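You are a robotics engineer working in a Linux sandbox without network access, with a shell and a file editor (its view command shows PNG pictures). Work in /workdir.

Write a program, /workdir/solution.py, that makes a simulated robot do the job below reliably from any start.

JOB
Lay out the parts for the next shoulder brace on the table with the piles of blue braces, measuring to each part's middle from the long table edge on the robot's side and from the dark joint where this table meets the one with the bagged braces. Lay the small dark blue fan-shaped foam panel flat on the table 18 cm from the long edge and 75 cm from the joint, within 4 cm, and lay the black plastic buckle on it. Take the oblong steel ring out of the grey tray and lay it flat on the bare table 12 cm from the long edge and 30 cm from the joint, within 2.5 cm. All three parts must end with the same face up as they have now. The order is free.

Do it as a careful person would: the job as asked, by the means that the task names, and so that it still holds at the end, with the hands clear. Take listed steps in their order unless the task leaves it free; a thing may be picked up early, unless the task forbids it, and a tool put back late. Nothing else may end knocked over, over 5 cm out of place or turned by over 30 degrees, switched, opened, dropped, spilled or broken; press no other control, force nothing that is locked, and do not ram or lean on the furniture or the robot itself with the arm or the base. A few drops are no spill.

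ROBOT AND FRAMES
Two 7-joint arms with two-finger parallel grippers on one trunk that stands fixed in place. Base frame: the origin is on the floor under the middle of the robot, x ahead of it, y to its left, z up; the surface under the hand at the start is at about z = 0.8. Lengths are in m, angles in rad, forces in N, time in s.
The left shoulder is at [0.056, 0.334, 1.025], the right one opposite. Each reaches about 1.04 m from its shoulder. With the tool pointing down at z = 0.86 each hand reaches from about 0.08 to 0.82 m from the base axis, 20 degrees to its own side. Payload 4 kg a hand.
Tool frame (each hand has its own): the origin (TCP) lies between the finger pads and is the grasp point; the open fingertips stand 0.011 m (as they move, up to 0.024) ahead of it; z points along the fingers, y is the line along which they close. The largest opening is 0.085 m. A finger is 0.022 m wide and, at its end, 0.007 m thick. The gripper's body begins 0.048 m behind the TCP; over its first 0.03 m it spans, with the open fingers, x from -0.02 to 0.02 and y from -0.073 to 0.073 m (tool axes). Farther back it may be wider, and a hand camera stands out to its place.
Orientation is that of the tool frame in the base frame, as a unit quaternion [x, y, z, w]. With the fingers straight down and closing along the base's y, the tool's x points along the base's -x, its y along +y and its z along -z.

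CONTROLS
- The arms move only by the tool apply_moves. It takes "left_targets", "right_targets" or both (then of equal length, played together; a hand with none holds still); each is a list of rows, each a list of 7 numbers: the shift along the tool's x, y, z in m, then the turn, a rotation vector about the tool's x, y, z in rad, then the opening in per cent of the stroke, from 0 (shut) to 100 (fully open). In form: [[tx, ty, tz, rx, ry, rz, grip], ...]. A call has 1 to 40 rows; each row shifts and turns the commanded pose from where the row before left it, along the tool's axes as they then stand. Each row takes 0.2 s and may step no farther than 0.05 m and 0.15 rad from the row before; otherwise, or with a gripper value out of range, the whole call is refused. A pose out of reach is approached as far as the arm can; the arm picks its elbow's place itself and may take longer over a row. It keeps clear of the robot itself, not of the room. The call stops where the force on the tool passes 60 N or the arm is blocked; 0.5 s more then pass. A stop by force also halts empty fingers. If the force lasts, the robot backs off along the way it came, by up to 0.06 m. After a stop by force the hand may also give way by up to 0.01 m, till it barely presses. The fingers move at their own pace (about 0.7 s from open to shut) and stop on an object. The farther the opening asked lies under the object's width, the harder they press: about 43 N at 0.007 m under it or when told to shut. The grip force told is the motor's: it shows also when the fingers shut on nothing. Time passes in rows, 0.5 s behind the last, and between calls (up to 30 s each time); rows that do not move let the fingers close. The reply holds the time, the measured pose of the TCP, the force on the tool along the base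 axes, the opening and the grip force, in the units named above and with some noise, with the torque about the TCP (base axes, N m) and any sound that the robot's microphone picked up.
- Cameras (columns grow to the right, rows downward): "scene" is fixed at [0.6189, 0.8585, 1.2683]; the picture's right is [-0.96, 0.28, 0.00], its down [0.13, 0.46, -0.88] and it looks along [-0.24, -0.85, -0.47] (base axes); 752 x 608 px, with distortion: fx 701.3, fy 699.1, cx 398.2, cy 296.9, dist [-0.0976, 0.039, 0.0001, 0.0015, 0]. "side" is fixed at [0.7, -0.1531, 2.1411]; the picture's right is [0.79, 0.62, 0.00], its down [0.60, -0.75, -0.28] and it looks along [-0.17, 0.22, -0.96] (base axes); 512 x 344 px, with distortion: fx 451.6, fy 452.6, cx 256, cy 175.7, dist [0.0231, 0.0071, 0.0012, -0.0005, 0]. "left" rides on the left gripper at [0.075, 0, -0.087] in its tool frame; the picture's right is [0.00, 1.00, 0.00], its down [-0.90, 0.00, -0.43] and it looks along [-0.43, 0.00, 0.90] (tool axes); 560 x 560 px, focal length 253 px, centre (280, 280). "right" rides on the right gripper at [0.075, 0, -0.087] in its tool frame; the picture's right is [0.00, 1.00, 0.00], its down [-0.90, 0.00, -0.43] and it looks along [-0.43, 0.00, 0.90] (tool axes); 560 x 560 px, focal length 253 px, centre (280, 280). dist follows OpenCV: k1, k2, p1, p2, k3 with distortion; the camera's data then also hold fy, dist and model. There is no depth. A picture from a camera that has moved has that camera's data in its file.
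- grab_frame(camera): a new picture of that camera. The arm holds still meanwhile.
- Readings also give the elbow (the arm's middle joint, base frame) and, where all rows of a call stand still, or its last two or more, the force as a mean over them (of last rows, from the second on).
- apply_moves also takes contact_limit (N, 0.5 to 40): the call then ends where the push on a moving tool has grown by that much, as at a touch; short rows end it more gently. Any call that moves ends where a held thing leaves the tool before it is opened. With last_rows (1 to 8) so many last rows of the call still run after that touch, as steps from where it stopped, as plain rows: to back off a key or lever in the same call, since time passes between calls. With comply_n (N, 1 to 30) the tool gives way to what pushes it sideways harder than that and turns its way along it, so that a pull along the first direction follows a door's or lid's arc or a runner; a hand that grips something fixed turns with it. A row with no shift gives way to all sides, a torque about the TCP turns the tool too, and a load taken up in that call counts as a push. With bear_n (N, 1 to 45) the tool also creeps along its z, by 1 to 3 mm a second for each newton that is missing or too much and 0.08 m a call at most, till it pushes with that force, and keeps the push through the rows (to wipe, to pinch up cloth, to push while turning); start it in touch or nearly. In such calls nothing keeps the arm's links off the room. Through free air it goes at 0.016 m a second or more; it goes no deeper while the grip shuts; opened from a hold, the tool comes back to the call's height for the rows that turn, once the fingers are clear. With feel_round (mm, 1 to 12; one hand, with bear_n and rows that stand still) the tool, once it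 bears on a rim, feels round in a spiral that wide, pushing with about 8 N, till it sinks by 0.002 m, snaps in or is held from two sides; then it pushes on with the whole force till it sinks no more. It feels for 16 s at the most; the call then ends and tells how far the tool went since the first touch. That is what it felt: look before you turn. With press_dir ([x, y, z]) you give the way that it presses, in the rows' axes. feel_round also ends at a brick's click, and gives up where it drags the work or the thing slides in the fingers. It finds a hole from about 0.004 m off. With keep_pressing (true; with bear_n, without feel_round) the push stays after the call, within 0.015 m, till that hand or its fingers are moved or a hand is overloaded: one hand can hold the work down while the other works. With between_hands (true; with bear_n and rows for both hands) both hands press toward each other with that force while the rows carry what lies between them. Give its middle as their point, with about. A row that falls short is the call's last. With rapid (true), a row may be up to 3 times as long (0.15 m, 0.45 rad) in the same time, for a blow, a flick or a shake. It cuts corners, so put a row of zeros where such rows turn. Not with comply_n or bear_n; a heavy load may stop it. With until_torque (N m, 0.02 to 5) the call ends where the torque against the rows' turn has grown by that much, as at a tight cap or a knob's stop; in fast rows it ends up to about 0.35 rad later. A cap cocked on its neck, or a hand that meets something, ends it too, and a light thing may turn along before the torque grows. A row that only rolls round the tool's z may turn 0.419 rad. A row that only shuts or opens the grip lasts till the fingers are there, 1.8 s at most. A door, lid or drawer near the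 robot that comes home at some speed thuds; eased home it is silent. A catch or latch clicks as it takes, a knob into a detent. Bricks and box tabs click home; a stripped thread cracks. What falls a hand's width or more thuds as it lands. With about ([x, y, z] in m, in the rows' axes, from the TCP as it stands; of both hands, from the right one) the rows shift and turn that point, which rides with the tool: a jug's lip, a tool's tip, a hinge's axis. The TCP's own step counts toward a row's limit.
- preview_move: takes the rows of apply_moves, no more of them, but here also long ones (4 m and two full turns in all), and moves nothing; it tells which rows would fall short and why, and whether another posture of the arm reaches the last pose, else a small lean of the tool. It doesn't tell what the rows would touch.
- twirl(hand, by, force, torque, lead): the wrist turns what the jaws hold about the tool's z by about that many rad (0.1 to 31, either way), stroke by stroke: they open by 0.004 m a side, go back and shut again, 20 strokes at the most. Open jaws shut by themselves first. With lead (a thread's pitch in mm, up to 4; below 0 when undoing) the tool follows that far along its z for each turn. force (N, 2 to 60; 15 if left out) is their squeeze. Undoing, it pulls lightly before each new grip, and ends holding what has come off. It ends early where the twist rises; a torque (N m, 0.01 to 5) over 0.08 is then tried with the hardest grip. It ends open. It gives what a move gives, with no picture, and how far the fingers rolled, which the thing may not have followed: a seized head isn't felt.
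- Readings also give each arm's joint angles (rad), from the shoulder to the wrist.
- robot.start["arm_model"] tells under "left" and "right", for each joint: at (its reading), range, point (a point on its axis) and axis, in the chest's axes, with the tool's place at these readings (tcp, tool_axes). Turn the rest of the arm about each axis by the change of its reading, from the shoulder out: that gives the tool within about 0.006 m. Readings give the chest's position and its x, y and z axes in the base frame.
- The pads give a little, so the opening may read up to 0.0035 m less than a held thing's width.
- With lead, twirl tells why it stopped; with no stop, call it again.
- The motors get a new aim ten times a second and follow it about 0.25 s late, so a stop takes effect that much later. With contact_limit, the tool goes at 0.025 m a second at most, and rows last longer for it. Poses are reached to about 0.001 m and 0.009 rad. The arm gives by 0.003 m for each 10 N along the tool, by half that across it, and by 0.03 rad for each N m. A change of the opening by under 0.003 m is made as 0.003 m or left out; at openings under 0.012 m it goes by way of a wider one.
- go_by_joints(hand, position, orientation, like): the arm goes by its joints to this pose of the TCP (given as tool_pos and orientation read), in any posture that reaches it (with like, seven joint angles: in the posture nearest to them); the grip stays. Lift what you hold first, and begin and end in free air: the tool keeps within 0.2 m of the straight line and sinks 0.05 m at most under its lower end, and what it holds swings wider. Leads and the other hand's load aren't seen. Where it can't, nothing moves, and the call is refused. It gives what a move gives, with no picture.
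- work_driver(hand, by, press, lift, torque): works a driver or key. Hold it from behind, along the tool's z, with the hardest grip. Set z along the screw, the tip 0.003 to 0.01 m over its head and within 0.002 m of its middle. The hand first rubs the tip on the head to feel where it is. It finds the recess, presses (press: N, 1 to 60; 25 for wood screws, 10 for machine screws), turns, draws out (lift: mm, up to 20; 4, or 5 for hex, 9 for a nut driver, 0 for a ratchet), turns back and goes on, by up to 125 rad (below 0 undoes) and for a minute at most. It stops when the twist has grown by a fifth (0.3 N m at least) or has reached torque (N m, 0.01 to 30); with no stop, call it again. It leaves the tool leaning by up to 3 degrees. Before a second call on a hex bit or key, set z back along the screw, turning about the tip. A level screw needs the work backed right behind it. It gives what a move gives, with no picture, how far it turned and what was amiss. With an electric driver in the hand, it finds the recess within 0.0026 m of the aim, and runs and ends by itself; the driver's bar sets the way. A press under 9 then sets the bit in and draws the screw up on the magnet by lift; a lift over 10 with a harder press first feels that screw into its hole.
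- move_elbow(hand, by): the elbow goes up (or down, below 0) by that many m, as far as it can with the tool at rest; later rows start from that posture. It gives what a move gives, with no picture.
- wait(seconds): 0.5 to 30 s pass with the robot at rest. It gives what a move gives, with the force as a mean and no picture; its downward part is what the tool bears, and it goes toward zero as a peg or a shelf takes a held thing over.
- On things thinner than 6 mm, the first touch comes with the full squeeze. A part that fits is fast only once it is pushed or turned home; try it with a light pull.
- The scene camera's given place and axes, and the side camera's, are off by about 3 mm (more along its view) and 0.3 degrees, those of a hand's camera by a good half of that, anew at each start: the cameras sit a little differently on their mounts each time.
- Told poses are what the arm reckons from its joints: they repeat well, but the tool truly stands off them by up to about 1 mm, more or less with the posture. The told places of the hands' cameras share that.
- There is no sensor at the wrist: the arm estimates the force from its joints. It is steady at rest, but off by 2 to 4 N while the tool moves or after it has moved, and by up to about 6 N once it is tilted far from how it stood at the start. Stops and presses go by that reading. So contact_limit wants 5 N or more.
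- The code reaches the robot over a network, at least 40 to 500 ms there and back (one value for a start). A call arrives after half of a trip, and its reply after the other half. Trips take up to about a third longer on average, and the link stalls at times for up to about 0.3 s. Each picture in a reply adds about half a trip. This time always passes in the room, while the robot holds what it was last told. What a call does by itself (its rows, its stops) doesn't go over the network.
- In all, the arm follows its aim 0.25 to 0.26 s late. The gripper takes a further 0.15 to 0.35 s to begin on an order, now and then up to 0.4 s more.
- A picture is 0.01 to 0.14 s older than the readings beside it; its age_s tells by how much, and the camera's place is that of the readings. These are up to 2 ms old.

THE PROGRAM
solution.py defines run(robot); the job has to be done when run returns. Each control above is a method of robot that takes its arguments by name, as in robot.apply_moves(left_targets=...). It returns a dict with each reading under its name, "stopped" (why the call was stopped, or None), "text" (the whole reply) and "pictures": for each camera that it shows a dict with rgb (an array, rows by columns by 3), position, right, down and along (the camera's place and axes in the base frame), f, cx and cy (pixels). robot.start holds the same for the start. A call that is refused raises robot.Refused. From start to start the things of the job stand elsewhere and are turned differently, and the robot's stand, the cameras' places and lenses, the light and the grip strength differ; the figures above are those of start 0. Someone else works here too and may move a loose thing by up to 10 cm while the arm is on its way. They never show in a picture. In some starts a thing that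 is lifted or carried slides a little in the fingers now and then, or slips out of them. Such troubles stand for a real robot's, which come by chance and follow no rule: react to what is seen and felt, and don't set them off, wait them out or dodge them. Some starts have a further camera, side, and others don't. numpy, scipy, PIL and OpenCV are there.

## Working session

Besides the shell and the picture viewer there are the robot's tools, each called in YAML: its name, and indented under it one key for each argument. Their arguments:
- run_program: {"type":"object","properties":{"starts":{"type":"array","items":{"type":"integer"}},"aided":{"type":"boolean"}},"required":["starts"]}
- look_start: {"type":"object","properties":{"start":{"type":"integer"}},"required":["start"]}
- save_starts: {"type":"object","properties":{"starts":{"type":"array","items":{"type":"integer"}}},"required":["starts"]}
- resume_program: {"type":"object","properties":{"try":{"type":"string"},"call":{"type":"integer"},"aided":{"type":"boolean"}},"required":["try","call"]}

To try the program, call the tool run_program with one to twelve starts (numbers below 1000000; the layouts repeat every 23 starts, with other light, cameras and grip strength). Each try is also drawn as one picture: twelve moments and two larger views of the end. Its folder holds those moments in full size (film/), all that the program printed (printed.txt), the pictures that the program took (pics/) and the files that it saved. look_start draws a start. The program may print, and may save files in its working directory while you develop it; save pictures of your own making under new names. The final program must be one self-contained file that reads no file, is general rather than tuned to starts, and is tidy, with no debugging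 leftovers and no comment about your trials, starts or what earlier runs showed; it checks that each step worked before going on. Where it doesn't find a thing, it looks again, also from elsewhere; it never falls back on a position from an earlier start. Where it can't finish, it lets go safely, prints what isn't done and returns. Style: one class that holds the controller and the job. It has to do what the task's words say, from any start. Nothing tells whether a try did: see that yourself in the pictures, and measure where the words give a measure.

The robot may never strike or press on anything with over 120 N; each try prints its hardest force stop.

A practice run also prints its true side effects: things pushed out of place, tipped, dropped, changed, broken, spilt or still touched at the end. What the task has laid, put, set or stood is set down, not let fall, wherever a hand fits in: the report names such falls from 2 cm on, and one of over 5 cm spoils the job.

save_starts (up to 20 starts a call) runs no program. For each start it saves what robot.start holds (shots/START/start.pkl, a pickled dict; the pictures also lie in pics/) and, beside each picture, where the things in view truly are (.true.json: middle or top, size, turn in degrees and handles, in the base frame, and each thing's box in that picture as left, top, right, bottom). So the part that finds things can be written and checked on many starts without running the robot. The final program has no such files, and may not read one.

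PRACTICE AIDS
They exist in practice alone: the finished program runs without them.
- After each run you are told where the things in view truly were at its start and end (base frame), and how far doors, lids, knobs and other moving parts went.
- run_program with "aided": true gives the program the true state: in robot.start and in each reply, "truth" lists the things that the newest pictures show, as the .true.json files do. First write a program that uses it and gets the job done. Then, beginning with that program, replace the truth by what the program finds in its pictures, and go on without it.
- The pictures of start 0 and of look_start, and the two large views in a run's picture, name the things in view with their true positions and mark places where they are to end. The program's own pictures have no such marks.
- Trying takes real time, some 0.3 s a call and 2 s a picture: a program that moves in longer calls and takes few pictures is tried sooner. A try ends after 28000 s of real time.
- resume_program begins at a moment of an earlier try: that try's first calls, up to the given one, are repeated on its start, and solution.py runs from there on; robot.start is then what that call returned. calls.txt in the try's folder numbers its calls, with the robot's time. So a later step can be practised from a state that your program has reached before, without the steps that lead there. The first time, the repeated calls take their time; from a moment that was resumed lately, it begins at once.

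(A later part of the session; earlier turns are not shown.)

View /workdir/v/o.png

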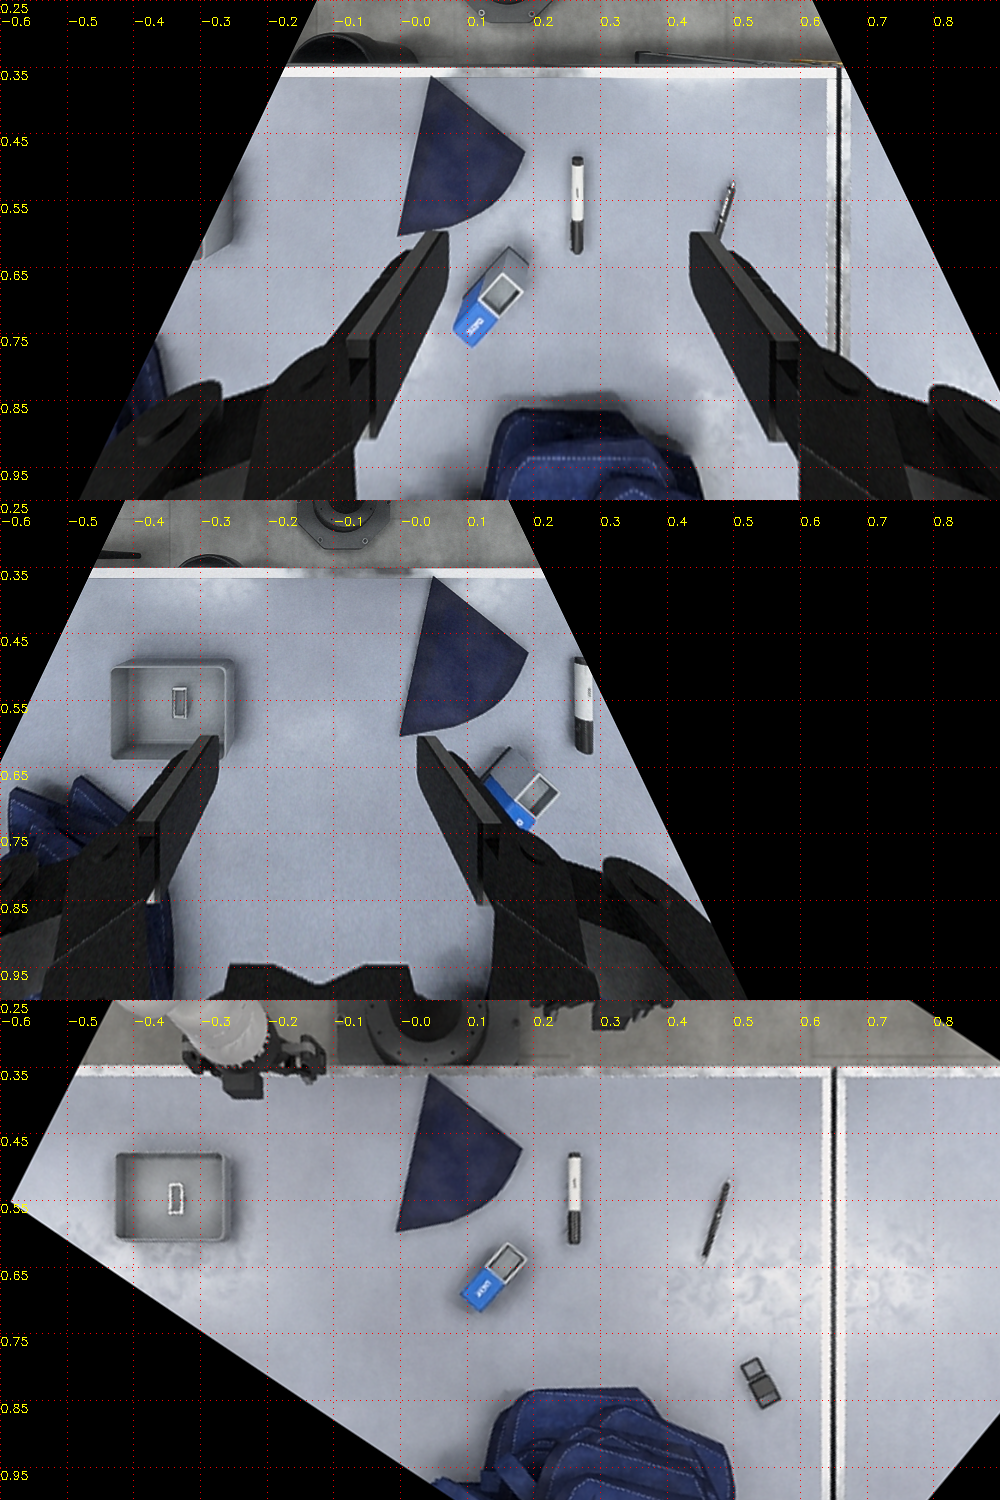

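```bash
cd /workdir; cat > ctl.py <<'E'
import numpy as np, cv2
from scipy.spatial.transform import Rotation as Rot

def down(yaw=0.0, tilt=0.0):
    "yaw: heading of the way the camera looks; tilt: fingers lean that way"
    return Rot.from_euler('z',yaw)*Rot.from_euler('y',np.pi-tilt)

class C:
    def __init__(s, robot):
        s.robot=robot; s.last=robot.start
        s.pos={h:np.array(s.last[h+'_tool_pos']) for h in('left','right')}
        s.rot={h:Rot.from_quat(s.last[h+'_orientation']) for h in('left','right')}
        s.grip={h:100. for h in('left','right')}
    def rows(s,h,p,R,grip=None,step=0.04,turn=0.14):
        p0,R0=s.pos[h],s.rot[h]
        rv=(R0.inv()*R).as_rotvec()
        n=max(1,int(np.ceil(max(np.linalg.norm(p-p0)/step,np.linalg.norm(rv)/turn))))
        g=s.grip[h] if grip is None else grip
        out=[]
        for i in range(n):
            Ri=R0*Rot.from_rotvec(rv*i/n)
            out.append([*map(float,Ri.inv().apply((p-p0)/n)),*map(float,rv/n),float(g)])
        return out
    def go(s,h,p=None,R=None,grip=None,step=0.04,tag='',**kw):
        p=s.pos[h] if p is None else np.array(p,float); R=s.rot[h] if R is None else R
        rows=s.rows(h,p,R,grip,step)
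        for i in range(0,len(rows),40):
            r=s.robot.apply_moves(**{h+'_targets':rows[i:i+40]},**kw)
            if r['stopped']: break
        if grip is not None: s.grip[h]=grip
        s.last=r
        s.pos[h]=np.array(r[h+'_tool_pos']); s.rot[h]=Rot.from_quat(r[h+'_orientation'])
        print(tag,h,'t',r['t'],'aim',np.round(p,4),'at',r[h+'_tool_pos'],'F',r[h+'_wrist_force'],'w',r[h+'_width'],'gf',r[h+'_gripper_force'],'stop',r['stopped'],list(r.get('pictures',{})))
        return r
    def truth(s,name,r=None):
        r=r or s.last
        t=r['truth']
        if isinstance(t,dict): t=t['things']
        for a in t:
            if a['name']==name: return a
E
cat > exp1.py <<'E'
def run(robot):
    c=C(robot)
    print(robot.start['truth'])
    p=c.truth('foam panel'); yaw=np.radians(p['yaw']); ctr=np.array(p['centre'][:2])
    R2=np.array([[np.cos(yaw),-np.sin(yaw)],[np.sin(yaw),np.cos(yaw)]])
    apex=ctr+R2@np.array([-0.119,-0.046]); bis=yaw+np.radians(19.5)
    b=np.array([np.cos(bis),np.sin(bis)])
    h='left'
    r=robot.preview_move(left_targets=c.rows(h,np.array([0.82,0.54,0.82]),down(1.0),step=1,turn=3)); print(r)
    r=robot.preview_move(left_targets=c.rows(h,np.array([0.6,0.3,0.82]),down(-1.5),step=1,turn=3)); print(r)
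    r=robot.preview_move(left_targets=c.rows(h,np.array([0.6,0.3,0.82]),down(1.5),step=1,turn=3)); print(r)
    g=apex+b*0.035
    r=c.go(h,[*g,0.90],down(bis),grip=90); print(r['text']); print({k:v for k,v in r.items() if k not in('text','pictures')})
    r=robot.grab_frame(camera=h); print(r['text'])
    c.go(h,[*g,0.83])
    r=c.go(h,[*g,0.80],step=0.003,contact_limit=6); print(r['text'])
    c.go(h,c.pos[h]+[0,0,0.009])
    robot.grab_frame(camera=h)
    for gr in (70,60,55,50,45,40):
        c.go(h,grip=gr)
    robot.grab_frame(camera=h)
    c.go(h,c.pos[h]+[0,0,0.03],step=0.01)
    r=robot.grab_frame(camera=h); print(c.truth('foam panel',r))
    r=robot.grab_frame(camera='scene'); print(c.truth('foam panel',r))
    c.go(h,c.pos[h]+[0.05,-0.15,0],step=0.02)
    r=robot.grab_frame(camera='scene'); print(c.truth('foam panel',r))
    c.go(h,c.pos[h]+[0,0,-0.03],step=0.01)
    c.go(h,grip=90)
    c.go(h,c.pos[h]+[0,0,0.1])
E
cat ctl.py exp1.py > solution.py
```

```text
(no output)
```

run_program:
  starts: [0]
  aided: true

```text
start 0: the program ran to its end; ended at 26 s after 24 calls; force stops 0; side effects: none; picture: runs/003_start0/film.png
truly, at the start (base frame, m): foam panel middle [0.481, 0.14, 0.805], turned 0.0 degrees; buckle middle [0.671, 0.338, 0.805], turned -69.0 degrees; strap ring middle [0.55, -0.28, 0.806], turned 0.0 degrees; marker pen middle [0.55, 0.31, 0.809], turned 0.0 degrees; empty grey tray middle [0.55, -0.28, 0.817], turned 0.0 degrees; blue date stamp middle [0.668, 0.191, 0.825], turned -42.0 degrees; pen middle [0.585, 0.52, 0.805], turned -17.0 degrees
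truly, at the end (base frame, m): foam panel middle [0.479, 0.134, 0.804]; buckle middle [0.671, 0.338, 0.805], turned -69.0 degrees; strap ring middle [0.55, -0.28, 0.806], turned 0.0 degrees; blue date stamp middle [0.668, 0.191, 0.825], turned -42.0 degrees; marker pen middle [0.55, 0.31, 0.809], turned 0.0 degrees; empty grey tray middle [0.55, -0.28, 0.817], turned 0.0 degrees
8]
right_width: 0.0852
right_gripper_force: 0.0
right_joint angles: [0.3, 0.4, -0.387, 1.375, 0.15, 1.393, 2.456]
right_elbow: [0.216, -0.288, 1.4128]
left joints allow a turn about the tool's z of: [1.92, -6.283]
chest position: [0.0001, -0.0001, 1.0249]
chest axes: [[1.0, 0.0, 0.0], [0.0, 1.0, 0.0], [0.0, 0.0, 1.0]]
stopped in row 8 (left hand): the force on the tool changed by as much as was asked; the commanded pose now lies on the row's line, as far along as the tool got
 left t 7.3 aim [0.3957 0.1055 0.8231] at [0.3957, 0.1061, 0.823] F [-0.9, -1.0, -0.9] w 0.0764 gf 0.2 stop None []
 left t 8.9 aim [0.3957 0.1061 0.823 ] at [0.3958, 0.1059, 0.8229] F [-0.9, -1.0, -0.9] w 0.0592 gf 0.0 stop None []
 left t 11.5 aim [0.3958 0.1059 0.8229] at [0.3958, 0.1058, 0.8232] F [-0.9, -0.9, -0.4] w 0.0508 gf 0.1 stop None []
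 left t 12.8 aim [0.3958 0.1058 0.8232] at [0.3958, 0.1058, 0.8234] F [0.2, -0.9, -0.4] w 0.046 gf 1.0 stop None []
 left t 14.1 aim [0.3958 0.1058 0.8234] at [0.3956, 0.1061, 0.8239] F [0.0, 0.0, 0.9] w 0.0415 gf 1.9 stop None []
 left t 15.4 aim [0.3956 0.1061 0.8239] at [0.3955, 0.1066, 0.8241] F [-0.3, 1.9, 3.9] w 0.0379 gf 2.7 stop None []
 left t 17.3 aim [0.3955 0.1066 0.8241] at [0.396, 0.1064, 0.8236] F [-0.1, -0.3, 3.8] w 0.0343 gf 1.1 stop None []
 left t 18.9 aim [0.396  0.1064 0.8536] at [0.3954, 0.1064, 0.85] F [-1.0, -0.3, -0.9] w 0.034 gf 0.0 stop stopped in row 4 (left hand): the held thing left the tool; the commanded pose is now the measured one []
{'name': 'foam panel', 'centre': [0.479, 0.134, 0.804], 'corners': [[0.463, 0.238, 0.806], [0.36, 0.082, 0.805], [0.596, 0.046, 0.806], [0.564, 0.184, 0.806]], 'top_z': 0.808}
{'name': 'foam panel', 'centre': [0.479, 0.134, 0.804], 'corners': [[0.463, 0.238, 0.806], [0.36, 0.082, 0.805], [0.596, 0.046, 0.806], [0.564, 0.184, 0.806]], 'top_z': 0.808}
 left t 21.2 aim [ 0.4454 -0.0436  0.85  ] at [0.4235, 0.0206, 0.8502] F [-1.8, 1.0, 1.0] w 0.034 gf 0.0 stop None []
{'name': 'foam panel', 'centre': [0.479, 0.134, 0.804], 'corners': [[0.463, 0.238, 0.806], [0.36, 0.082, 0.805], [0.596, 0.046, 0.806], [0.564, 0.184, 0.806]], 'top_z': 0.808}
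 left t 23.0 aim [0.4235 0.0206 0.8202] at [0.4238, 0.021, 0.8228] F [-2.9, 1.5, 9.1] w 0.0343 gf 0.7 stop None []
 left t 24.9 aim [0.4238 0.021  0.8228] at [0.4235, 0.0212, 0.8228] F [-2.1, 0.1, 2.5] w 0.0764 gf 0.2 stop None []
 left t 26.0 aim [0.4235 0.0212 0.9228] at [0.423, 0.0204, 0.851] F [-0.6, -1.2, 0.2] w 0.0764 gf 0.0 stop None []
```

```bash
cd /workdir; head -c 7000 runs/003_start0/printed.txt; ls runs/003_start0 runs/003_start0/*/; cat runs/003_start0/calls.txt | head -30
```

```text
[{'name': 'foam panel', 'centre': [0.481, 0.14, 0.805], 'size': [0.238, 0.19, 0.009], 'yaw': 0.0, 'tilt': 0, 'foot_top_z': [0.8, 0.809]}, {'name': 'buckle', 'centre': [0.671, 0.338, 0.805], 'size': [0.072, 0.034, 0.011], 'yaw': -69.0, 'tilt': 0, 'foot_top_z': [0.8, 0.811]}, {'name': 'strap ring', 'centre': [0.55, -0.28, 0.806], 'size': [0.046, 0.022, 0.005], 'yaw': 0.0, 'tilt': 0, 'foot_top_z': [0.804, 0.809]}, {'name': 'marker pen', 'centre': [0.55, 0.31, 0.809], 'size': [0.135, 0.02, 0.018], 'yaw': 0.0, 'tilt': 0, 'foot_top_z': [0.8, 0.818]}, {'name': 'empty grey tray', 'centre': [0.55, -0.28, 0.817], 'size': [0.13, 0.16, 0.035], 'yaw': 0.0, 'tilt': 0, 'foot_top_z': [0.8, 0.835]}, {'name': 'blue date stamp', 'centre': [0.668, 0.191, 0.825], 'size': [0.103, 0.042, 0.05], 'yaw': -42.0, 'tilt': 0, 'foot_top_z': [0.8, 0.85]}, {'name': 'pen', 'centre': [0.585, 0.52, 0.805], 'size': [0.142, 0.012, 0.01], 'yaw': -17.0, 'tilt': 0, 'foot_top_z': [0.8, 0.81]}]
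{'stopped': None, 'text': 'left hand would fall short: row 1 (row 1: joint 4 at its end (1 is at the shoulder); short by 0.081 m and 0.157 rad; no clear posture reaches the last pose from here; it does with the tool turned by [0.436, -0.279, 0.0] rad about the base axes)', 'left hand would fall short': 'row 1 (row 1: joint 4 at its end (1 is at the shoulder); short by 0.081 m and 0.157 rad; no clear posture reaches the last pose from here; it does with the tool turned by [0.436, -0.279, 0.0] rad about the base axes)', 'truth': [{'name': 'foam panel', 'centre': [0.481, 0.14, 0.805], 'size': [0.238, 0.19, 0.009], 'yaw': 0.0, 'tilt': 0, 'foot_top_z': [0.8, 0.809]}, {'name': 'buckle', 'centre': [0.671, 0.338, 0.805], 'size': [0.072, 0.034, 0.011], 'yaw': -69.0, 'tilt': 0, 'foot_top_z': [0.8, 0.811]}, {'name': 'strap ring', 'centre': [0.55, -0.28, 0.806], 'size': [0.046, 0.022, 0.005], 'yaw': 0.0, 'tilt': 0, 'foot_top_z': [0.804, 0.809]}, {'name': 'marker pen', 'centre': [0.55, 0.31, 0.809], 'size': [0.135, 0.02, 0.018], 'yaw': 0.0, 'tilt': 0, 'foot_top_z': [0.8, 0.818]}, {'name': 'empty grey tray', 'centre': [0.55, -0.28, 0.817], 'size': [0.13, 0.16, 0.035], 'yaw': 0.0, 'tilt': 0, 'foot_top_z': [0.8, 0.835]}, {'name': 'blue date stamp', 'centre': [0.668, 0.191, 0.825], 'size': [0.103, 0.042, 0.05], 'yaw': -42.0, 'tilt': 0, 'foot_top_z': [0.8, 0.85]}, {'name': 'pen', 'centre': [0.585, 0.52, 0.805], 'size': [0.142, 0.012, 0.01], 'yaw': -17.0, 'tilt': 0, 'foot_top_z': [0.8, 0.81]}], 'pictures': {}}
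{'stopped': None, 'text': 'left hand would fall short: row 1 (row 1: joint 6, 7 at its end (1 is at the shoulder); short by 0.096 m and 0.506 rad; another posture of the arm reaches the last pose)', 'left hand would fall short': 'row 1 (row 1: joint 6, 7 at its end (1 is at the shoulder); short by 0.096 m and 0.506 rad; another posture of the arm reaches the last pose)', 'truth': [{'name': 'foam panel', 'centre': [0.481, 0.14, 0.805], 'size': [0.238, 0.19, 0.009], 'yaw': 0.0, 'tilt': 0, 'foot_top_z': [0.8, 0.809]}, {'name': 'buckle', 'centre': [0.671, 0.338, 0.805], 'size': [0.072, 0.034, 0.011], 'yaw': -69.0, 'tilt': 0, 'foot_top_z': [0.8, 0.811]}, {'name': 'strap ring', 'centre': [0.55, -0.28, 0.806], 'size': [0.046, 0.022, 0.005], 'yaw': 0.0, 'tilt': 0, 'foot_top_z': [0.804, 0.809]}, {'name': 'marker pen', 'centre': [0.55, 0.31, 0.809], 'size': [0.135, 0.02, 0.018], 'yaw': 0.0, 'tilt': 0, 'foot_top_z': [0.8, 0.818]}, {'name': 'empty grey tray', 'centre': [0.55, -0.28, 0.817], 'size': [0.13, 0.16, 0.035], 'yaw': 0.0, 'tilt': 0, 'foot_top_z': [0.8, 0.835]}, {'name': 'blue date stamp', 'centre': [0.668, 0.191, 0.825], 'size': [0.103, 0.042, 0.05], 'yaw': -42.0, 'tilt': 0, 'foot_top_z': [0.8, 0.85]}, {'name': 'pen', 'centre': [0.585, 0.52, 0.805], 'size': [0.142, 0.012, 0.01], 'yaw': -17.0, 'tilt': 0, 'foot_top_z': [0.8, 0.81]}], 'pictures': {}}
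{'stopped': None, 'text': 'every row is in reach', 'every row is in reach': '', 'truth': [{'name': 'foam panel', 'centre': [0.481, 0.14, 0.805], 'size': [0.238, 0.19, 0.009], 'yaw': 0.0, 'tilt': 0, 'foot_top_z': [0.8, 0.809]}, {'name': 'buckle', 'centre': [0.671, 0.338, 0.805], 'size': [0.072, 0.034, 0.011], 'yaw': -69.0, 'tilt': 0, 'foot_top_z': [0.8, 0.811]}, {'name': 'strap ring', 'centre': [0.55, -0.28, 0.806], 'size': [0.046, 0.022, 0.005], 'yaw': 0.0, 'tilt': 0, 'foot_top_z': [0.804, 0.809]}, {'name': 'marker pen', 'centre': [0.55, 0.31, 0.809], 'size': [0.135, 0.02, 0.018], 'yaw': 0.0, 'tilt': 0, 'foot_top_z': [0.8, 0.818]}, {'name': 'empty grey tray', 'centre': [0.55, -0.28, 0.817], 'size': [0.13, 0.16, 0.035], 'yaw': 0.0, 'tilt': 0, 'foot_top_z': [0.8, 0.835]}, {'name': 'blue date stamp', 'centre': [0.668, 0.191, 0.825], 'size': [0.103, 0.042, 0.05], 'yaw': -42.0, 'tilt': 0, 'foot_top_z': [0.8, 0.85]}, {'name': 'pen', 'centre': [0.585, 0.52, 0.805], 'size': [0.142, 0.012, 0.01], 'yaw': -17.0, 'tilt': 0, 'foot_top_z': [0.8, 0.81]}], 'pictures': {}}
 left t 2.8 aim [0.395  0.1057 0.9   ] at [0.395, 0.1057, 0.8999] F [-1.2, 0.5, 1.5] w 0.0764 gf 0.0 stop None []
t: 2.8
left_tool_pos: [0.395, 0.1057, 0.8999]
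left_orientation: [-0.168, 0.986, 0.001, 0.001]
left_wrist_force: [-1.2, 0.5, 1.5]
left_wrist_torque: [-0.14, -0.39, 0.06]
left_width: 0.0764
left_gripper_force: 0.0
left_joint angles: [-0.037, 0.581, -0.925, 1.852, 0.555, 0.991, 1.674]
left_elbow: [0.286, 0.346, 1.3788]
right_tool_pos: [0.4519, -0.0857, 1.0495]
right_orientation: [0.0, 1.0, 0.001, 0.001]
right_wrist_force: [1.1, -1.2, -0.7]
right_wrist_torque: [0.16, 0.17, -0.09]
right_width: 0.0852
right_gripper_force: 0.0
right_joint angles: [0.3, 0.401, -0.387, 1.375, 0.15, 1.393, 2.456]
right_elbow: [0.216, -0.288, 1.4128]
left joints allow a turn about the tool's z of: [1.92, -6.283]
chest position: [0.0001, -0.0001, 1.0249]
chest axes: [[1.0, -0.0001, 0.0], [0.0001, 1.0, 0.0], [0.0, 0.0, 1.0]]
{'stopped': None, 't': 2.8, 'left_tool_pos': [0.395, 0.1057, 0.8999], 'left_orientation': [-0.168, 0.986, 0.001, 0.001], 'left_wrist_force': [-1.2, 0.5, 1.5], 'left_wrist_torque': [-0.14, -0.39, 0.06], 'left_width': 0.0764, 'left_gripper_force': 0.0, 'left_joint angles': [-0.037, 0.581, -0.925, 1.852, 0.555, 0.991, 1.674], 'left_elbow': [0.286, 0.346, 1.3788], 'right_tool_pos': [0.4519, -0.0857, 1.0495], 'right_orientation': [0.0, 1.0, 0.001, 0.001], 'right_wrist_force': [1.1, -1.2, -0.7], 'right_wrist_torque': [0.16, 0.17, -0.09], 'right_width': 0.0852, 'right_gripper_force': 0.0, 'right_joint angles': [0.3, 0.401, -0.387, 1.375, 0.15, 1.393, 2.456], 'right_elbow': [0.216, -0.288, 1.4128], "left joints allow a turn about the tool's z of": [1.92, -6.283], 'chest position': [0.0001, -0.0001, 1.0249], 'chest axes': [[1.0, -0.0001, 0.0], [0.0001, 1.0, 0.0], [0.0, 0.0, 1.0]], 'truth': [{'name': 'foam panel', 'centre': [0.481, 0.14, 0.805], 'size': [0.238, 0.19, 0.009], 'yaw': 0.0, 'tilt': 0, 'foot_top_z': [0.8, 0.809]}, {'name':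 'buckle', 'centre': [0.671, 0.338, 0.805], 'size': [0.072, 0.034, 0.011], 'yaw': -69.0, 'tilt': 0, 'foot_top_z': [runs/003_start0:
calls.txt
film
film.png
pics
printed.txt
solution.py

runs/003_start0/film/:
00_0s.png
01_6s.png
02_6s.png
03_12s.png
04_12s.png
05_17s.png
06_17s.png
07_19s.png
08_19s.png
09_21s.png
10_21s.png
11_26s.png

runs/003_start0/pics/:
000_left.json
000_left.png
000_right.json
000_right.png
000_scene.json
000_scene.png
000_side.json
000_side.png
005_left.json
005_left.png
010_left.json
010_left.png
019_left.json
019_left.png
021_left.json
021_left.png
022_scene.json
022_scene.png
024_scene.json
024_scene.png
1 0.2 s preview_move
2 0.4 s preview_move
3 0.6 s preview_move
4 2.8 s apply_moves
5 2.9 s grab_frame
6 4.1 s apply_moves
7 6.5 s apply_moves
8 7.3 s apply_moves
9 7.5 s grab_frame
10 8.9 s apply_moves
11 11.5 s apply_moves
12 12.8 s apply_moves
13 14.1 s apply_moves
14 15.4 s apply_moves
15 17.3 s apply_moves
16 17.5 s grab_frame
17 18.9 s apply_moves
18 19.1 s grab_frame
19 19.4 s grab_frame
20 21.2 s apply_moves
21 21.4 s grab_frame
22 23.0 s apply_moves
23 24.9 s apply_moves
24 26.0 s apply_moves
```

View /workdir/runs/003_start0/film.png

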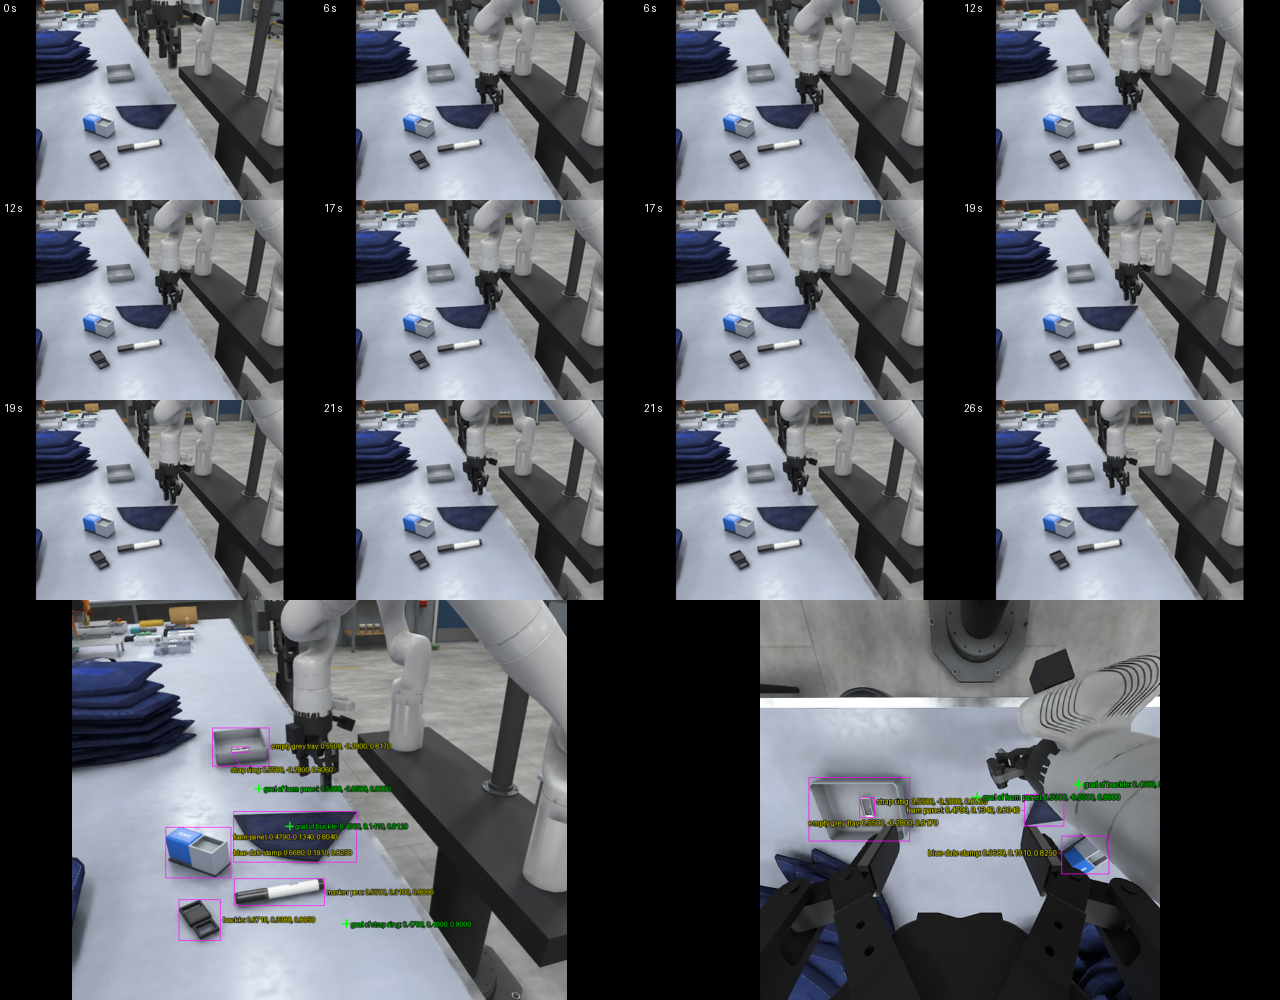

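```bash
cd /workdir; cat > m.py <<'E'
import sys, cv2, numpy as np
# m.py out cols width files...
out,cols,w=sys.argv[1],int(sys.argv[2]),int(sys.argv[3])
ims=[]
for f in sys.argv[4:]:
    im=cv2.imread(f); im=cv2.resize(im,(w,int(w*im.shape[0]/im.shape[1])),interpolation=cv2.INTER_AREA if w<im.shape[1] else cv2.INTER_CUBIC)
    cv2.putText(im,'/'.join(f.split('/')[-3::2])[-34:],(3,14),0,0.45,(0,255,255),1); ims.append(im)
h=max(i.shape[0] for i in ims)
ims=[np.pad(i,((0,h-i.shape[0]),(0,0),(0,0))) for i in ims]
while len(ims)%cols: ims.append(np.zeros_like(ims[0]))
cv2.imwrite(out,np.vstack([np.hstack(ims[i:i+cols]) for i in range(0,len(ims),cols)]))
E
R=runs/003_start0; python3 m.py v/a.png 2 560 $R/pics/005_left.png $R/pics/010_left.png $R/pics/019_left.png $R/pics/021_left.png; grep -a -A12 'aim \[0.395  0.1057 0.8 ' $R/printed.txt | cut -c1-250
```

```text
 left t 6.5 aim [0.395  0.1057 0.8   ] at [0.3957, 0.1055, 0.8141] F [-0.8, 0.5, 2.6] w 0.0764 gf 0.4 stop stopped in row 8 (left hand): the force on the tool changed by as much as was asked; the commanded pose now lies on the row's line, as far alon
t: 6.5
left_tool_pos: [0.3957, 0.1055, 0.8141]
left_orientation: [-0.169, 0.986, 0.0, -0.001]
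left_wrist_force: [-0.8, 0.5, 2.6]
left_wrist_torque: [-0.01, -0.27, -0.06]
left_width: 0.0764
left_gripper_force: 0.4
left_joint angles: [0.063, 0.716, -0.778, 1.951, 0.717, 0.775, 1.543]
left_elbow: [0.3332, 0.3199, 1.3449]
right_tool_pos: [0.4518, -0.0856, 1.0496]
right_orientation: [0.0, 1.0, 0.001, 0.001]
right_wrist_force: [1.6, -1.2, -0.8]
```

View /workdir/v/a.png

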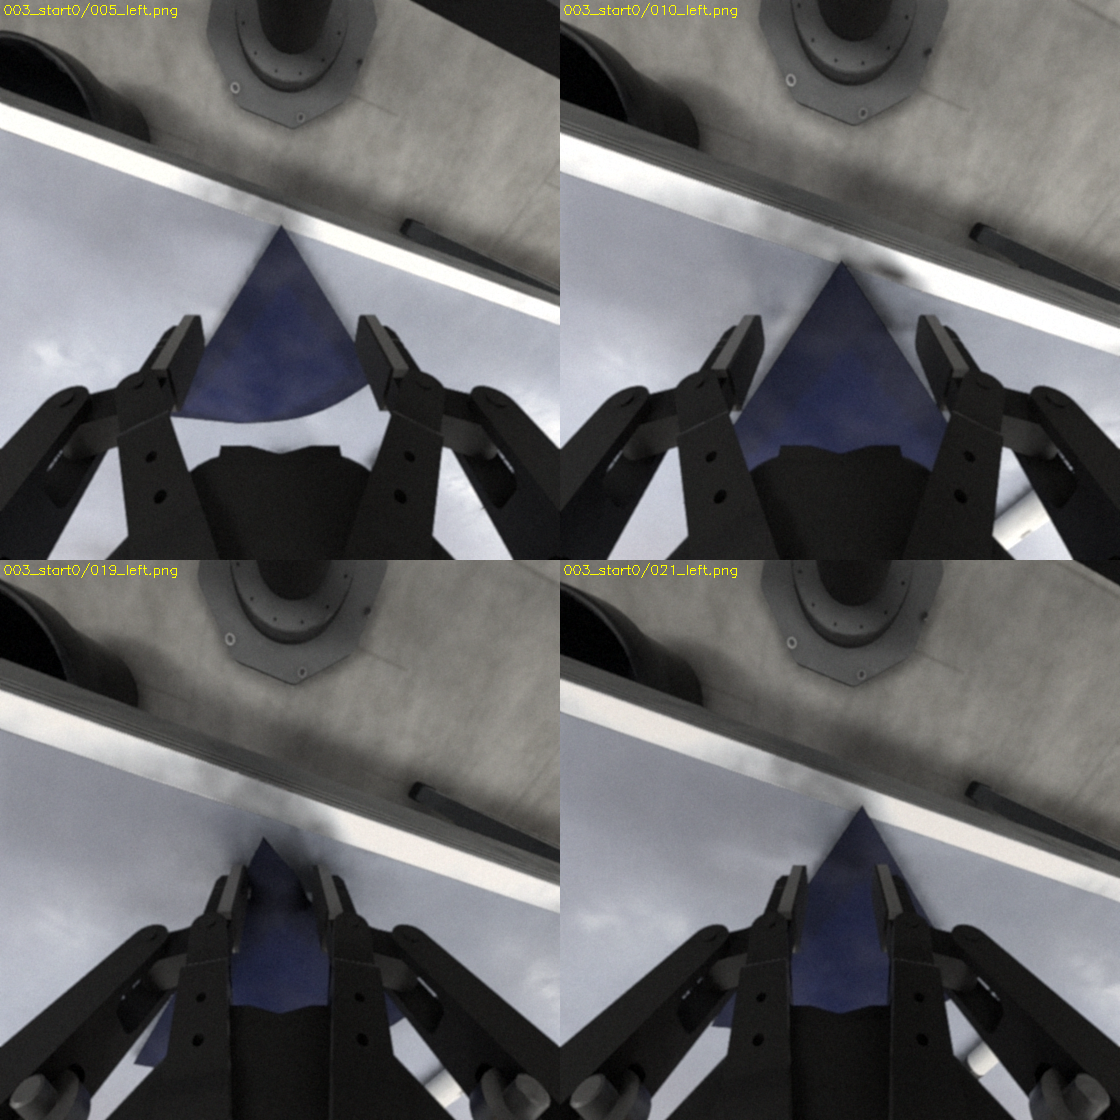

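```bash
cd /workdir; cat > exp2.py <<'E'
def run(robot):
    c=C(robot)
    p=c.truth('foam panel'); yaw=np.radians(p['yaw']); ctr=np.array(p['centre'][:2])
    R2=np.array([[np.cos(yaw),-np.sin(yaw)],[np.sin(yaw),np.cos(yaw)]])
    apex=ctr+R2@np.array([-0.119,-0.046]); bis=yaw+np.radians(19.5)
    b=np.array([np.cos(bis),np.sin(bis)])
    mid=ctr+R2@np.array([0.017,-0.008])
    h='left'
    c.go('right',[0.42,-0.35,1.08])
    for op,bear in ((50,8),):
        g=mid
        c.go(h,[*g,0.87],down(bis),grip=op)
        c.go(h,[*g,0.84])
        r=c.go(h,[*g,0.80],step=0.003,contact_limit=6)
        robot.grab_frame(camera=h)
        r=robot.apply_moves(left_targets=[[0,0,0,0,0,0,op]]*3+[[0,0,0,0,0,0,x] for x in np.linspace(op,0,8)]+[[0]*7]*3,bear_n=bear); print(r['text'])
        c.grip[h]=0; c.pos[h]=np.array(r[h+'_tool_pos'])
        robot.grab_frame(camera=h); r=robot.grab_frame(camera='scene'); print(c.truth('foam panel',r))
        c.go(h,c.pos[h]+[0,0,0.05],step=0.01)
        r=robot.grab_frame(camera=h)
        r=robot.grab_frame(camera='scene'); print(c.truth('foam panel',r))
        c.go(h,c.pos[h]+[0.03,-0.18,0],step=0.02)
        r=robot.grab_frame(camera='scene'); print(c.truth('foam panel',r))
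        c.go(h,c.pos[h]+[0,0,-0.047],step=0.01)
        c.go(h,grip=op)
        c.go(h,c.pos[h]+[0,0,0.15])
        r=robot.grab_frame(camera=h); print(c.truth('foam panel',r))
E
cat ctl.py exp2.py > solution.py
```

```text
(no output)
```

run_program:
  starts: [0]
  aided: true

```text
start 0: the program ran to its end; ended at 29 s after 17 calls; force stops 0; side effects: none; picture: runs/004_start0/film.png
truly, at the start (base frame, m): foam panel middle [0.481, 0.14, 0.805], turned 0.0 degrees; buckle middle [0.671, 0.338, 0.805], turned -69.0 degrees; strap ring middle [0.55, -0.28, 0.806], turned 0.0 degrees; marker pen middle [0.55, 0.31, 0.809], turned 0.0 degrees; empty grey tray middle [0.55, -0.28, 0.817], turned 0.0 degrees; blue date stamp middle [0.668, 0.191, 0.825], turned -42.0 degrees; pen middle [0.585, 0.52, 0.805], turned -17.0 degrees
truly, at the end (base frame, m): foam panel middle [0.479, 0.125, 0.804]; buckle middle [0.671, 0.338, 0.805], turned -69.0 degrees; strap ring middle [0.55, -0.28, 0.806], turned 0.0 degrees; empty grey tray middle [0.55, -0.28, 0.817], turned 0.0 degrees; blue date stamp middle [0.668, 0.191, 0.825], turned -42.0 degrees; marker pen middle [0.55, 0.31, 0.809], turned 0.0 degrees
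.1322, 0.8285] F [-1.5, 0.9, 3.8] w 0.0424 gf 0.4 stop stopped in row 7 (left hand): the force on the tool changed by as much as was asked; the commanded pose now lies on the row's line, as far along as the tool got []
t: 17.5
left_tool_pos: [0.4981, 0.1324, 0.8292]
left_orientation: [-0.172, 0.985, 0.001, 0.001]
left_wrist_force: [-1.0, 0.6, 8.0]
left_mean force: [-1.19, 0.95, 8.01]
left_wrist_torque: [-0.25, -0.07, 0.06]
left_width: 0.0036
left_gripper_force: 3.6
left_joint angles: [-0.056, 0.819, -0.803, 1.67, 0.698, 0.962, 1.789]
left_elbow: [0.3629, 0.3542, 1.3148]
right_tool_pos: [0.4202, -0.3499, 1.0798]
right_orientation: [0.0, 1.0, 0.0, 0.001]
right_wrist_force: [2.4, -2.7, -1.0]
right_mean force: [2.44, -2.7, -1.04]
right_wrist_torque: [0.36, 0.28, -0.07]
right_width: 0.0852
right_gripper_force: 0.1
right_joint angles: [-0.703, 0.185, -0.775, 1.602, 0.131, 1.405, 3.058]
right_elbow: [0.1111, -0.3831, 1.439]
left joints allow a turn about the tool's z of: [1.571, -6.283]
chest position: [-0.0, -0.0001, 1.0249]
chest axes: [[1.0, 0.0, 0.0001], [0.0, 1.0, 0.0], [-0.0001, 0.0, 1.0]]
{'name': 'foam panel', 'centre': [0.48, 0.123, 0.805], 'corners': [[0.475, 0.226, 0.804], [0.357, 0.084, 0.806], [0.585, 0.024, 0.806], [0.571, 0.164, 0.806]], 'top_z': 0.812}
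 left t 19.2 aim [0.4981 0.1324 0.8792] at [0.4982, 0.1328, 0.8517] F [-0.7, -0.7, -0.5] w 0.0 gf 3.8 stop stopped in row 4 (left hand): the held thing left the tool; the commanded pose is now the measured one []
{'name': 'foam panel', 'centre': [0.479, 0.125, 0.804], 'corners': [[0.478, 0.23, 0.806], [0.355, 0.091, 0.805], [0.583, 0.022, 0.806], [0.571, 0.163, 0.806]], 'top_z': 0.808}
 left t 22.5 aim [ 0.5282 -0.0472  0.8517] at [0.5278, -0.048, 0.8511] F [-1.3, -0.5, 1.4] w 0.0 gf 34.2 stop None []
{'name': 'foam panel', 'centre': [0.479, 0.125, 0.804], 'corners': [[0.478, 0.23, 0.806], [0.355, 0.091, 0.805], [0.583, 0.022, 0.806], [0.571, 0.163, 0.806]], 'top_z': 0.808}
 left t 24.4 aim [ 0.5278 -0.048   0.8041] at [0.5289, -0.0481, 0.8239] F [-6.7, 8.3, 31.3] w 0.0 gf 34.7 stop None []
 left t 26.7 aim [ 0.5289 -0.0481  0.8239] at [0.5295, -0.0485, 0.823] F [-1.0, -0.4, 1.0] w 0.0424 gf 0.0 stop None []
 left t 28.9 aim [ 0.5295 -0.0485  0.973 ] at [0.5288, -0.0489, 0.9537] F [0.5, -0.5, 0.7] w 0.0424 gf 0.0 stop None []
{'name': 'foam panel', 'centre': [0.479, 0.125, 0.804], 'corners': [[0.478, 0.23, 0.806], [0.355, 0.091, 0.805], [0.583, 0.022, 0.806], [0.571, 0.163, 0.806]], 'top_z': 0.808}
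```

```bash
cd /workdir; R=runs/004_start0; ls $R/pics; head -5 $R/printed.txt | cut -c1-200; python3 m.py v/a.png 3 560 $(ls $R/pics/*.png | grep -v 000_ | head -6)
```

```text
000_left.json
000_left.png
000_right.json
000_right.png
000_scene.json
000_scene.png
000_side.json
000_side.png
006_left.json
006_left.png
009_left.json
009_left.png
010_scene.json
010_scene.png
012_left.json
012_left.png
013_scene.json
013_scene.png
015_scene.json
015_scene.png
020_left.json
020_left.png
 right t 2.4 aim [ 0.42 -0.35  1.08] at [0.4202, -0.3496, 1.0798] F [1.8, -1.9, -0.9] w 0.0852 gf 0.0 stop None []
 left t 4.7 aim [0.498 0.132 0.87 ] at [0.4978, 0.1314, 0.8696] F [-1.4, 0.7, 1.3] w 0.0424 gf 0.0 stop None []
 left t 5.6 aim [0.498 0.132 0.84 ] at [0.4985, 0.1322, 0.8404] F [-0.5, 0.3, 1.2] w 0.0424 gf 0.1 stop None []
 left t 7.6 aim [0.498 0.132 0.8  ] at [0.499, 0.1322, 0.8285] F [-1.5, 0.9, 3.8] w 0.0424 gf 0.4 stop stopped in row 7 (left hand): the force on the tool changed by as much as was asked; the commande
t: 17.5
```

View /workdir/v/a.png

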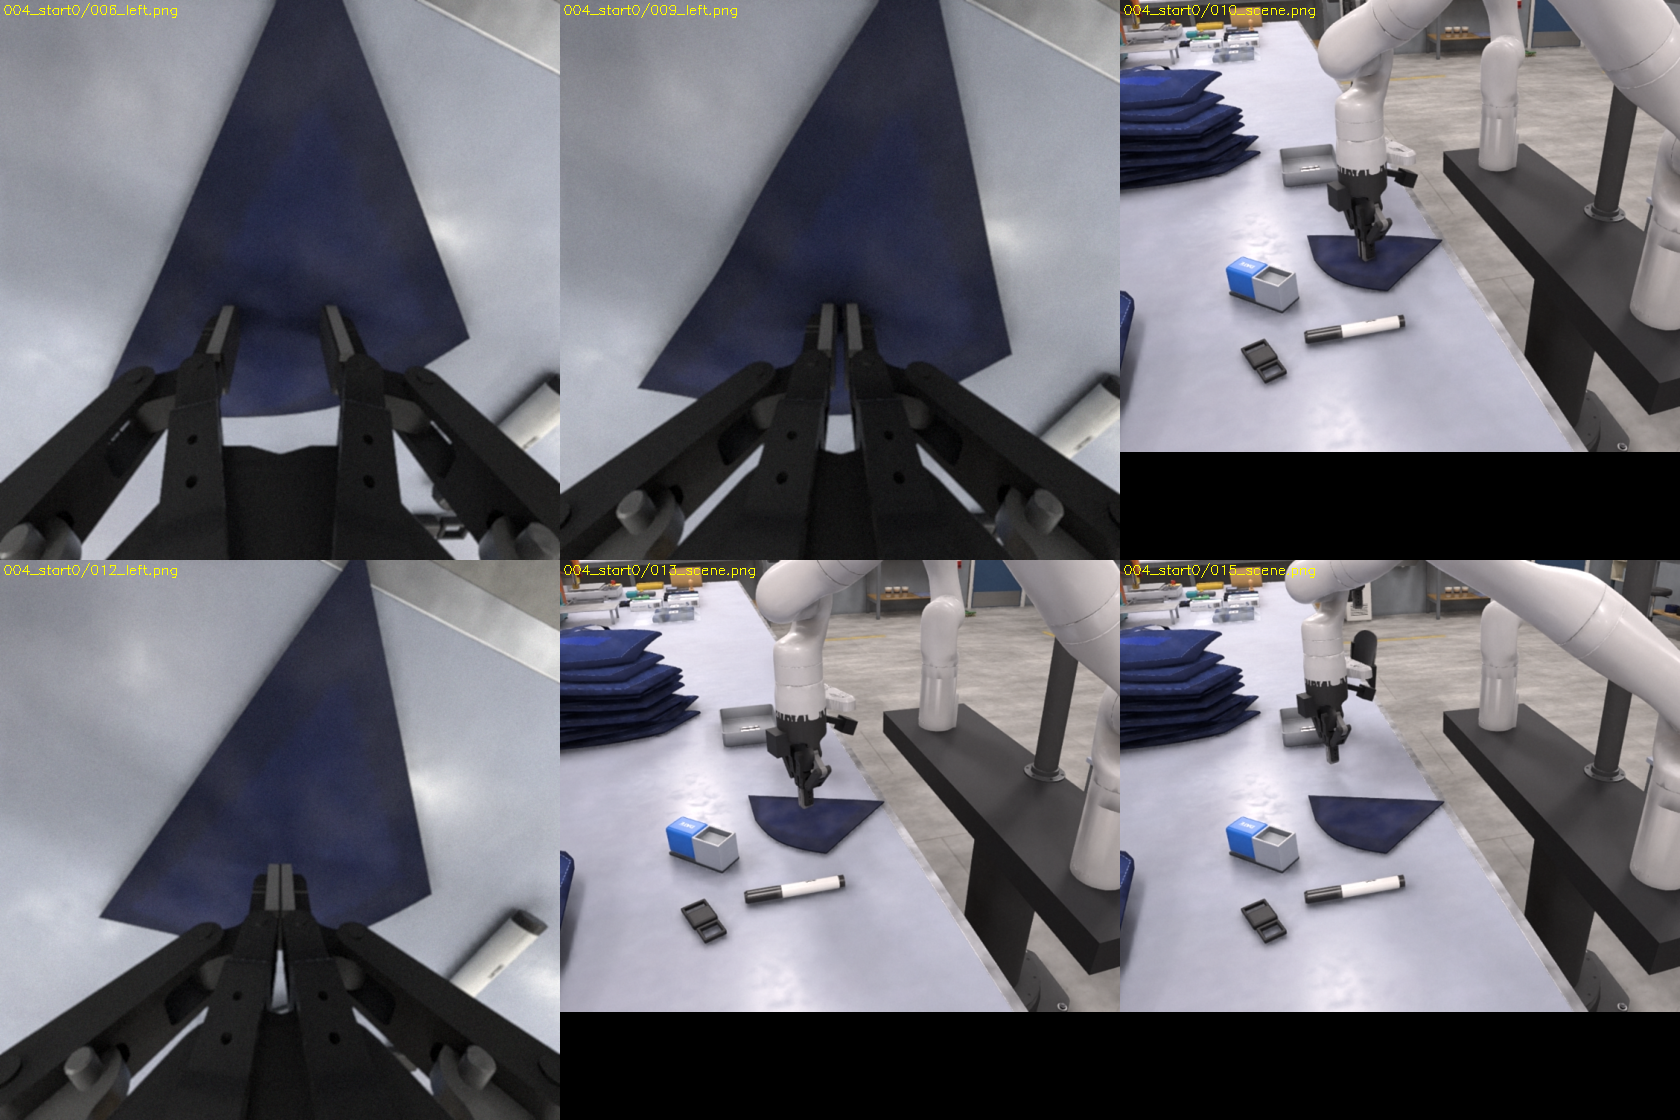

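```bash
cd /workdir; cat > exp3.py <<'E'
def run(robot):
    c=C(robot)
    p=c.truth('foam panel'); yaw=np.radians(p['yaw']); ctr=np.array(p['centre'][:2])
    var={(0.481,0.14):'tip',(0.481,0.09):'edge',(0.531,0.09):'drag'}[tuple(ctr)]
    R2=np.array([[np.cos(yaw),-np.sin(yaw)],[np.sin(yaw),np.cos(yaw)]])
    apex=ctr+R2@np.array([-0.119,-0.046]); bis=yaw+np.radians(19.5)
    b=np.array([np.cos(bis),np.sin(bis)])
    mid=ctr+R2@np.array([0.017,-0.008])
    h='left'
    c.go('right',[0.35,-0.42,1.08],down(0.5))
    def show(cams=('scene',)):
        for k in cams: r=robot.grab_frame(camera=k)
        print(c.truth('foam panel',r))
    def bear(rows,n):
        r=robot.apply_moves(left_targets=rows,bear_n=n)
        c.grip[h]=rows[-1][6]; c.pos[h]=np.array(r[h+'_tool_pos'])
        print('bear',r['t'],r[h+'_tool_pos'],r[h+'_wrist_force'],r[h+'_width'],r[h+'_gripper_force'],r['stopped'])
    if var=='tip':
        g=apex+b*0.052; op=100; R=down(bis)
    if var=='edge':
        e=yaw+np.radians(-11.6); ev=np.array([np.cos(e),np.sin(e)]); nv=np.array([-ev[1],ev[0]])
        g=apex+ev*0.15+nv*0.02; op=90; R=down(e)
    if var=='drag':
        g=mid; op=70; R=down(bis)
    c.go(h,[*g,0.87],R,grip=op)
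    c.go(h,[*g,0.835])
    r=c.go(h,[*g,0.80],step=0.003,contact_limit=6)
    show((h,))
    if var=='drag':
        bear([[0,0,0,0,0,0,op]]*2+c.rows(h,c.pos[h]+[0.03,-0.18,0],R,step=0.01),5)
        show((h,'scene'))
    else:
        bear([[0,0,0,0,0,0,op]]*2+[[0,0,0,0,0,0,float(x)] for x in np.linspace(op,0,8)]+[[0]*7]*2,5)
        show((h,'scene'))
        c.go(h,c.pos[h]+[0,0,0.05],step=0.01)
        show((h,'scene'))
        c.go(h,c.pos[h]+[0.03,-0.18,0],step=0.02)
        show()
        c.go(h,[*c.pos[h][:2],0.83],step=0.01)
        c.go(h,grip=op)
    c.go(h,c.pos[h]+[0,0,0.15])
    show((h,))
E
cat ctl.py exp3.py > solution.py
```

```text
(no output)
```

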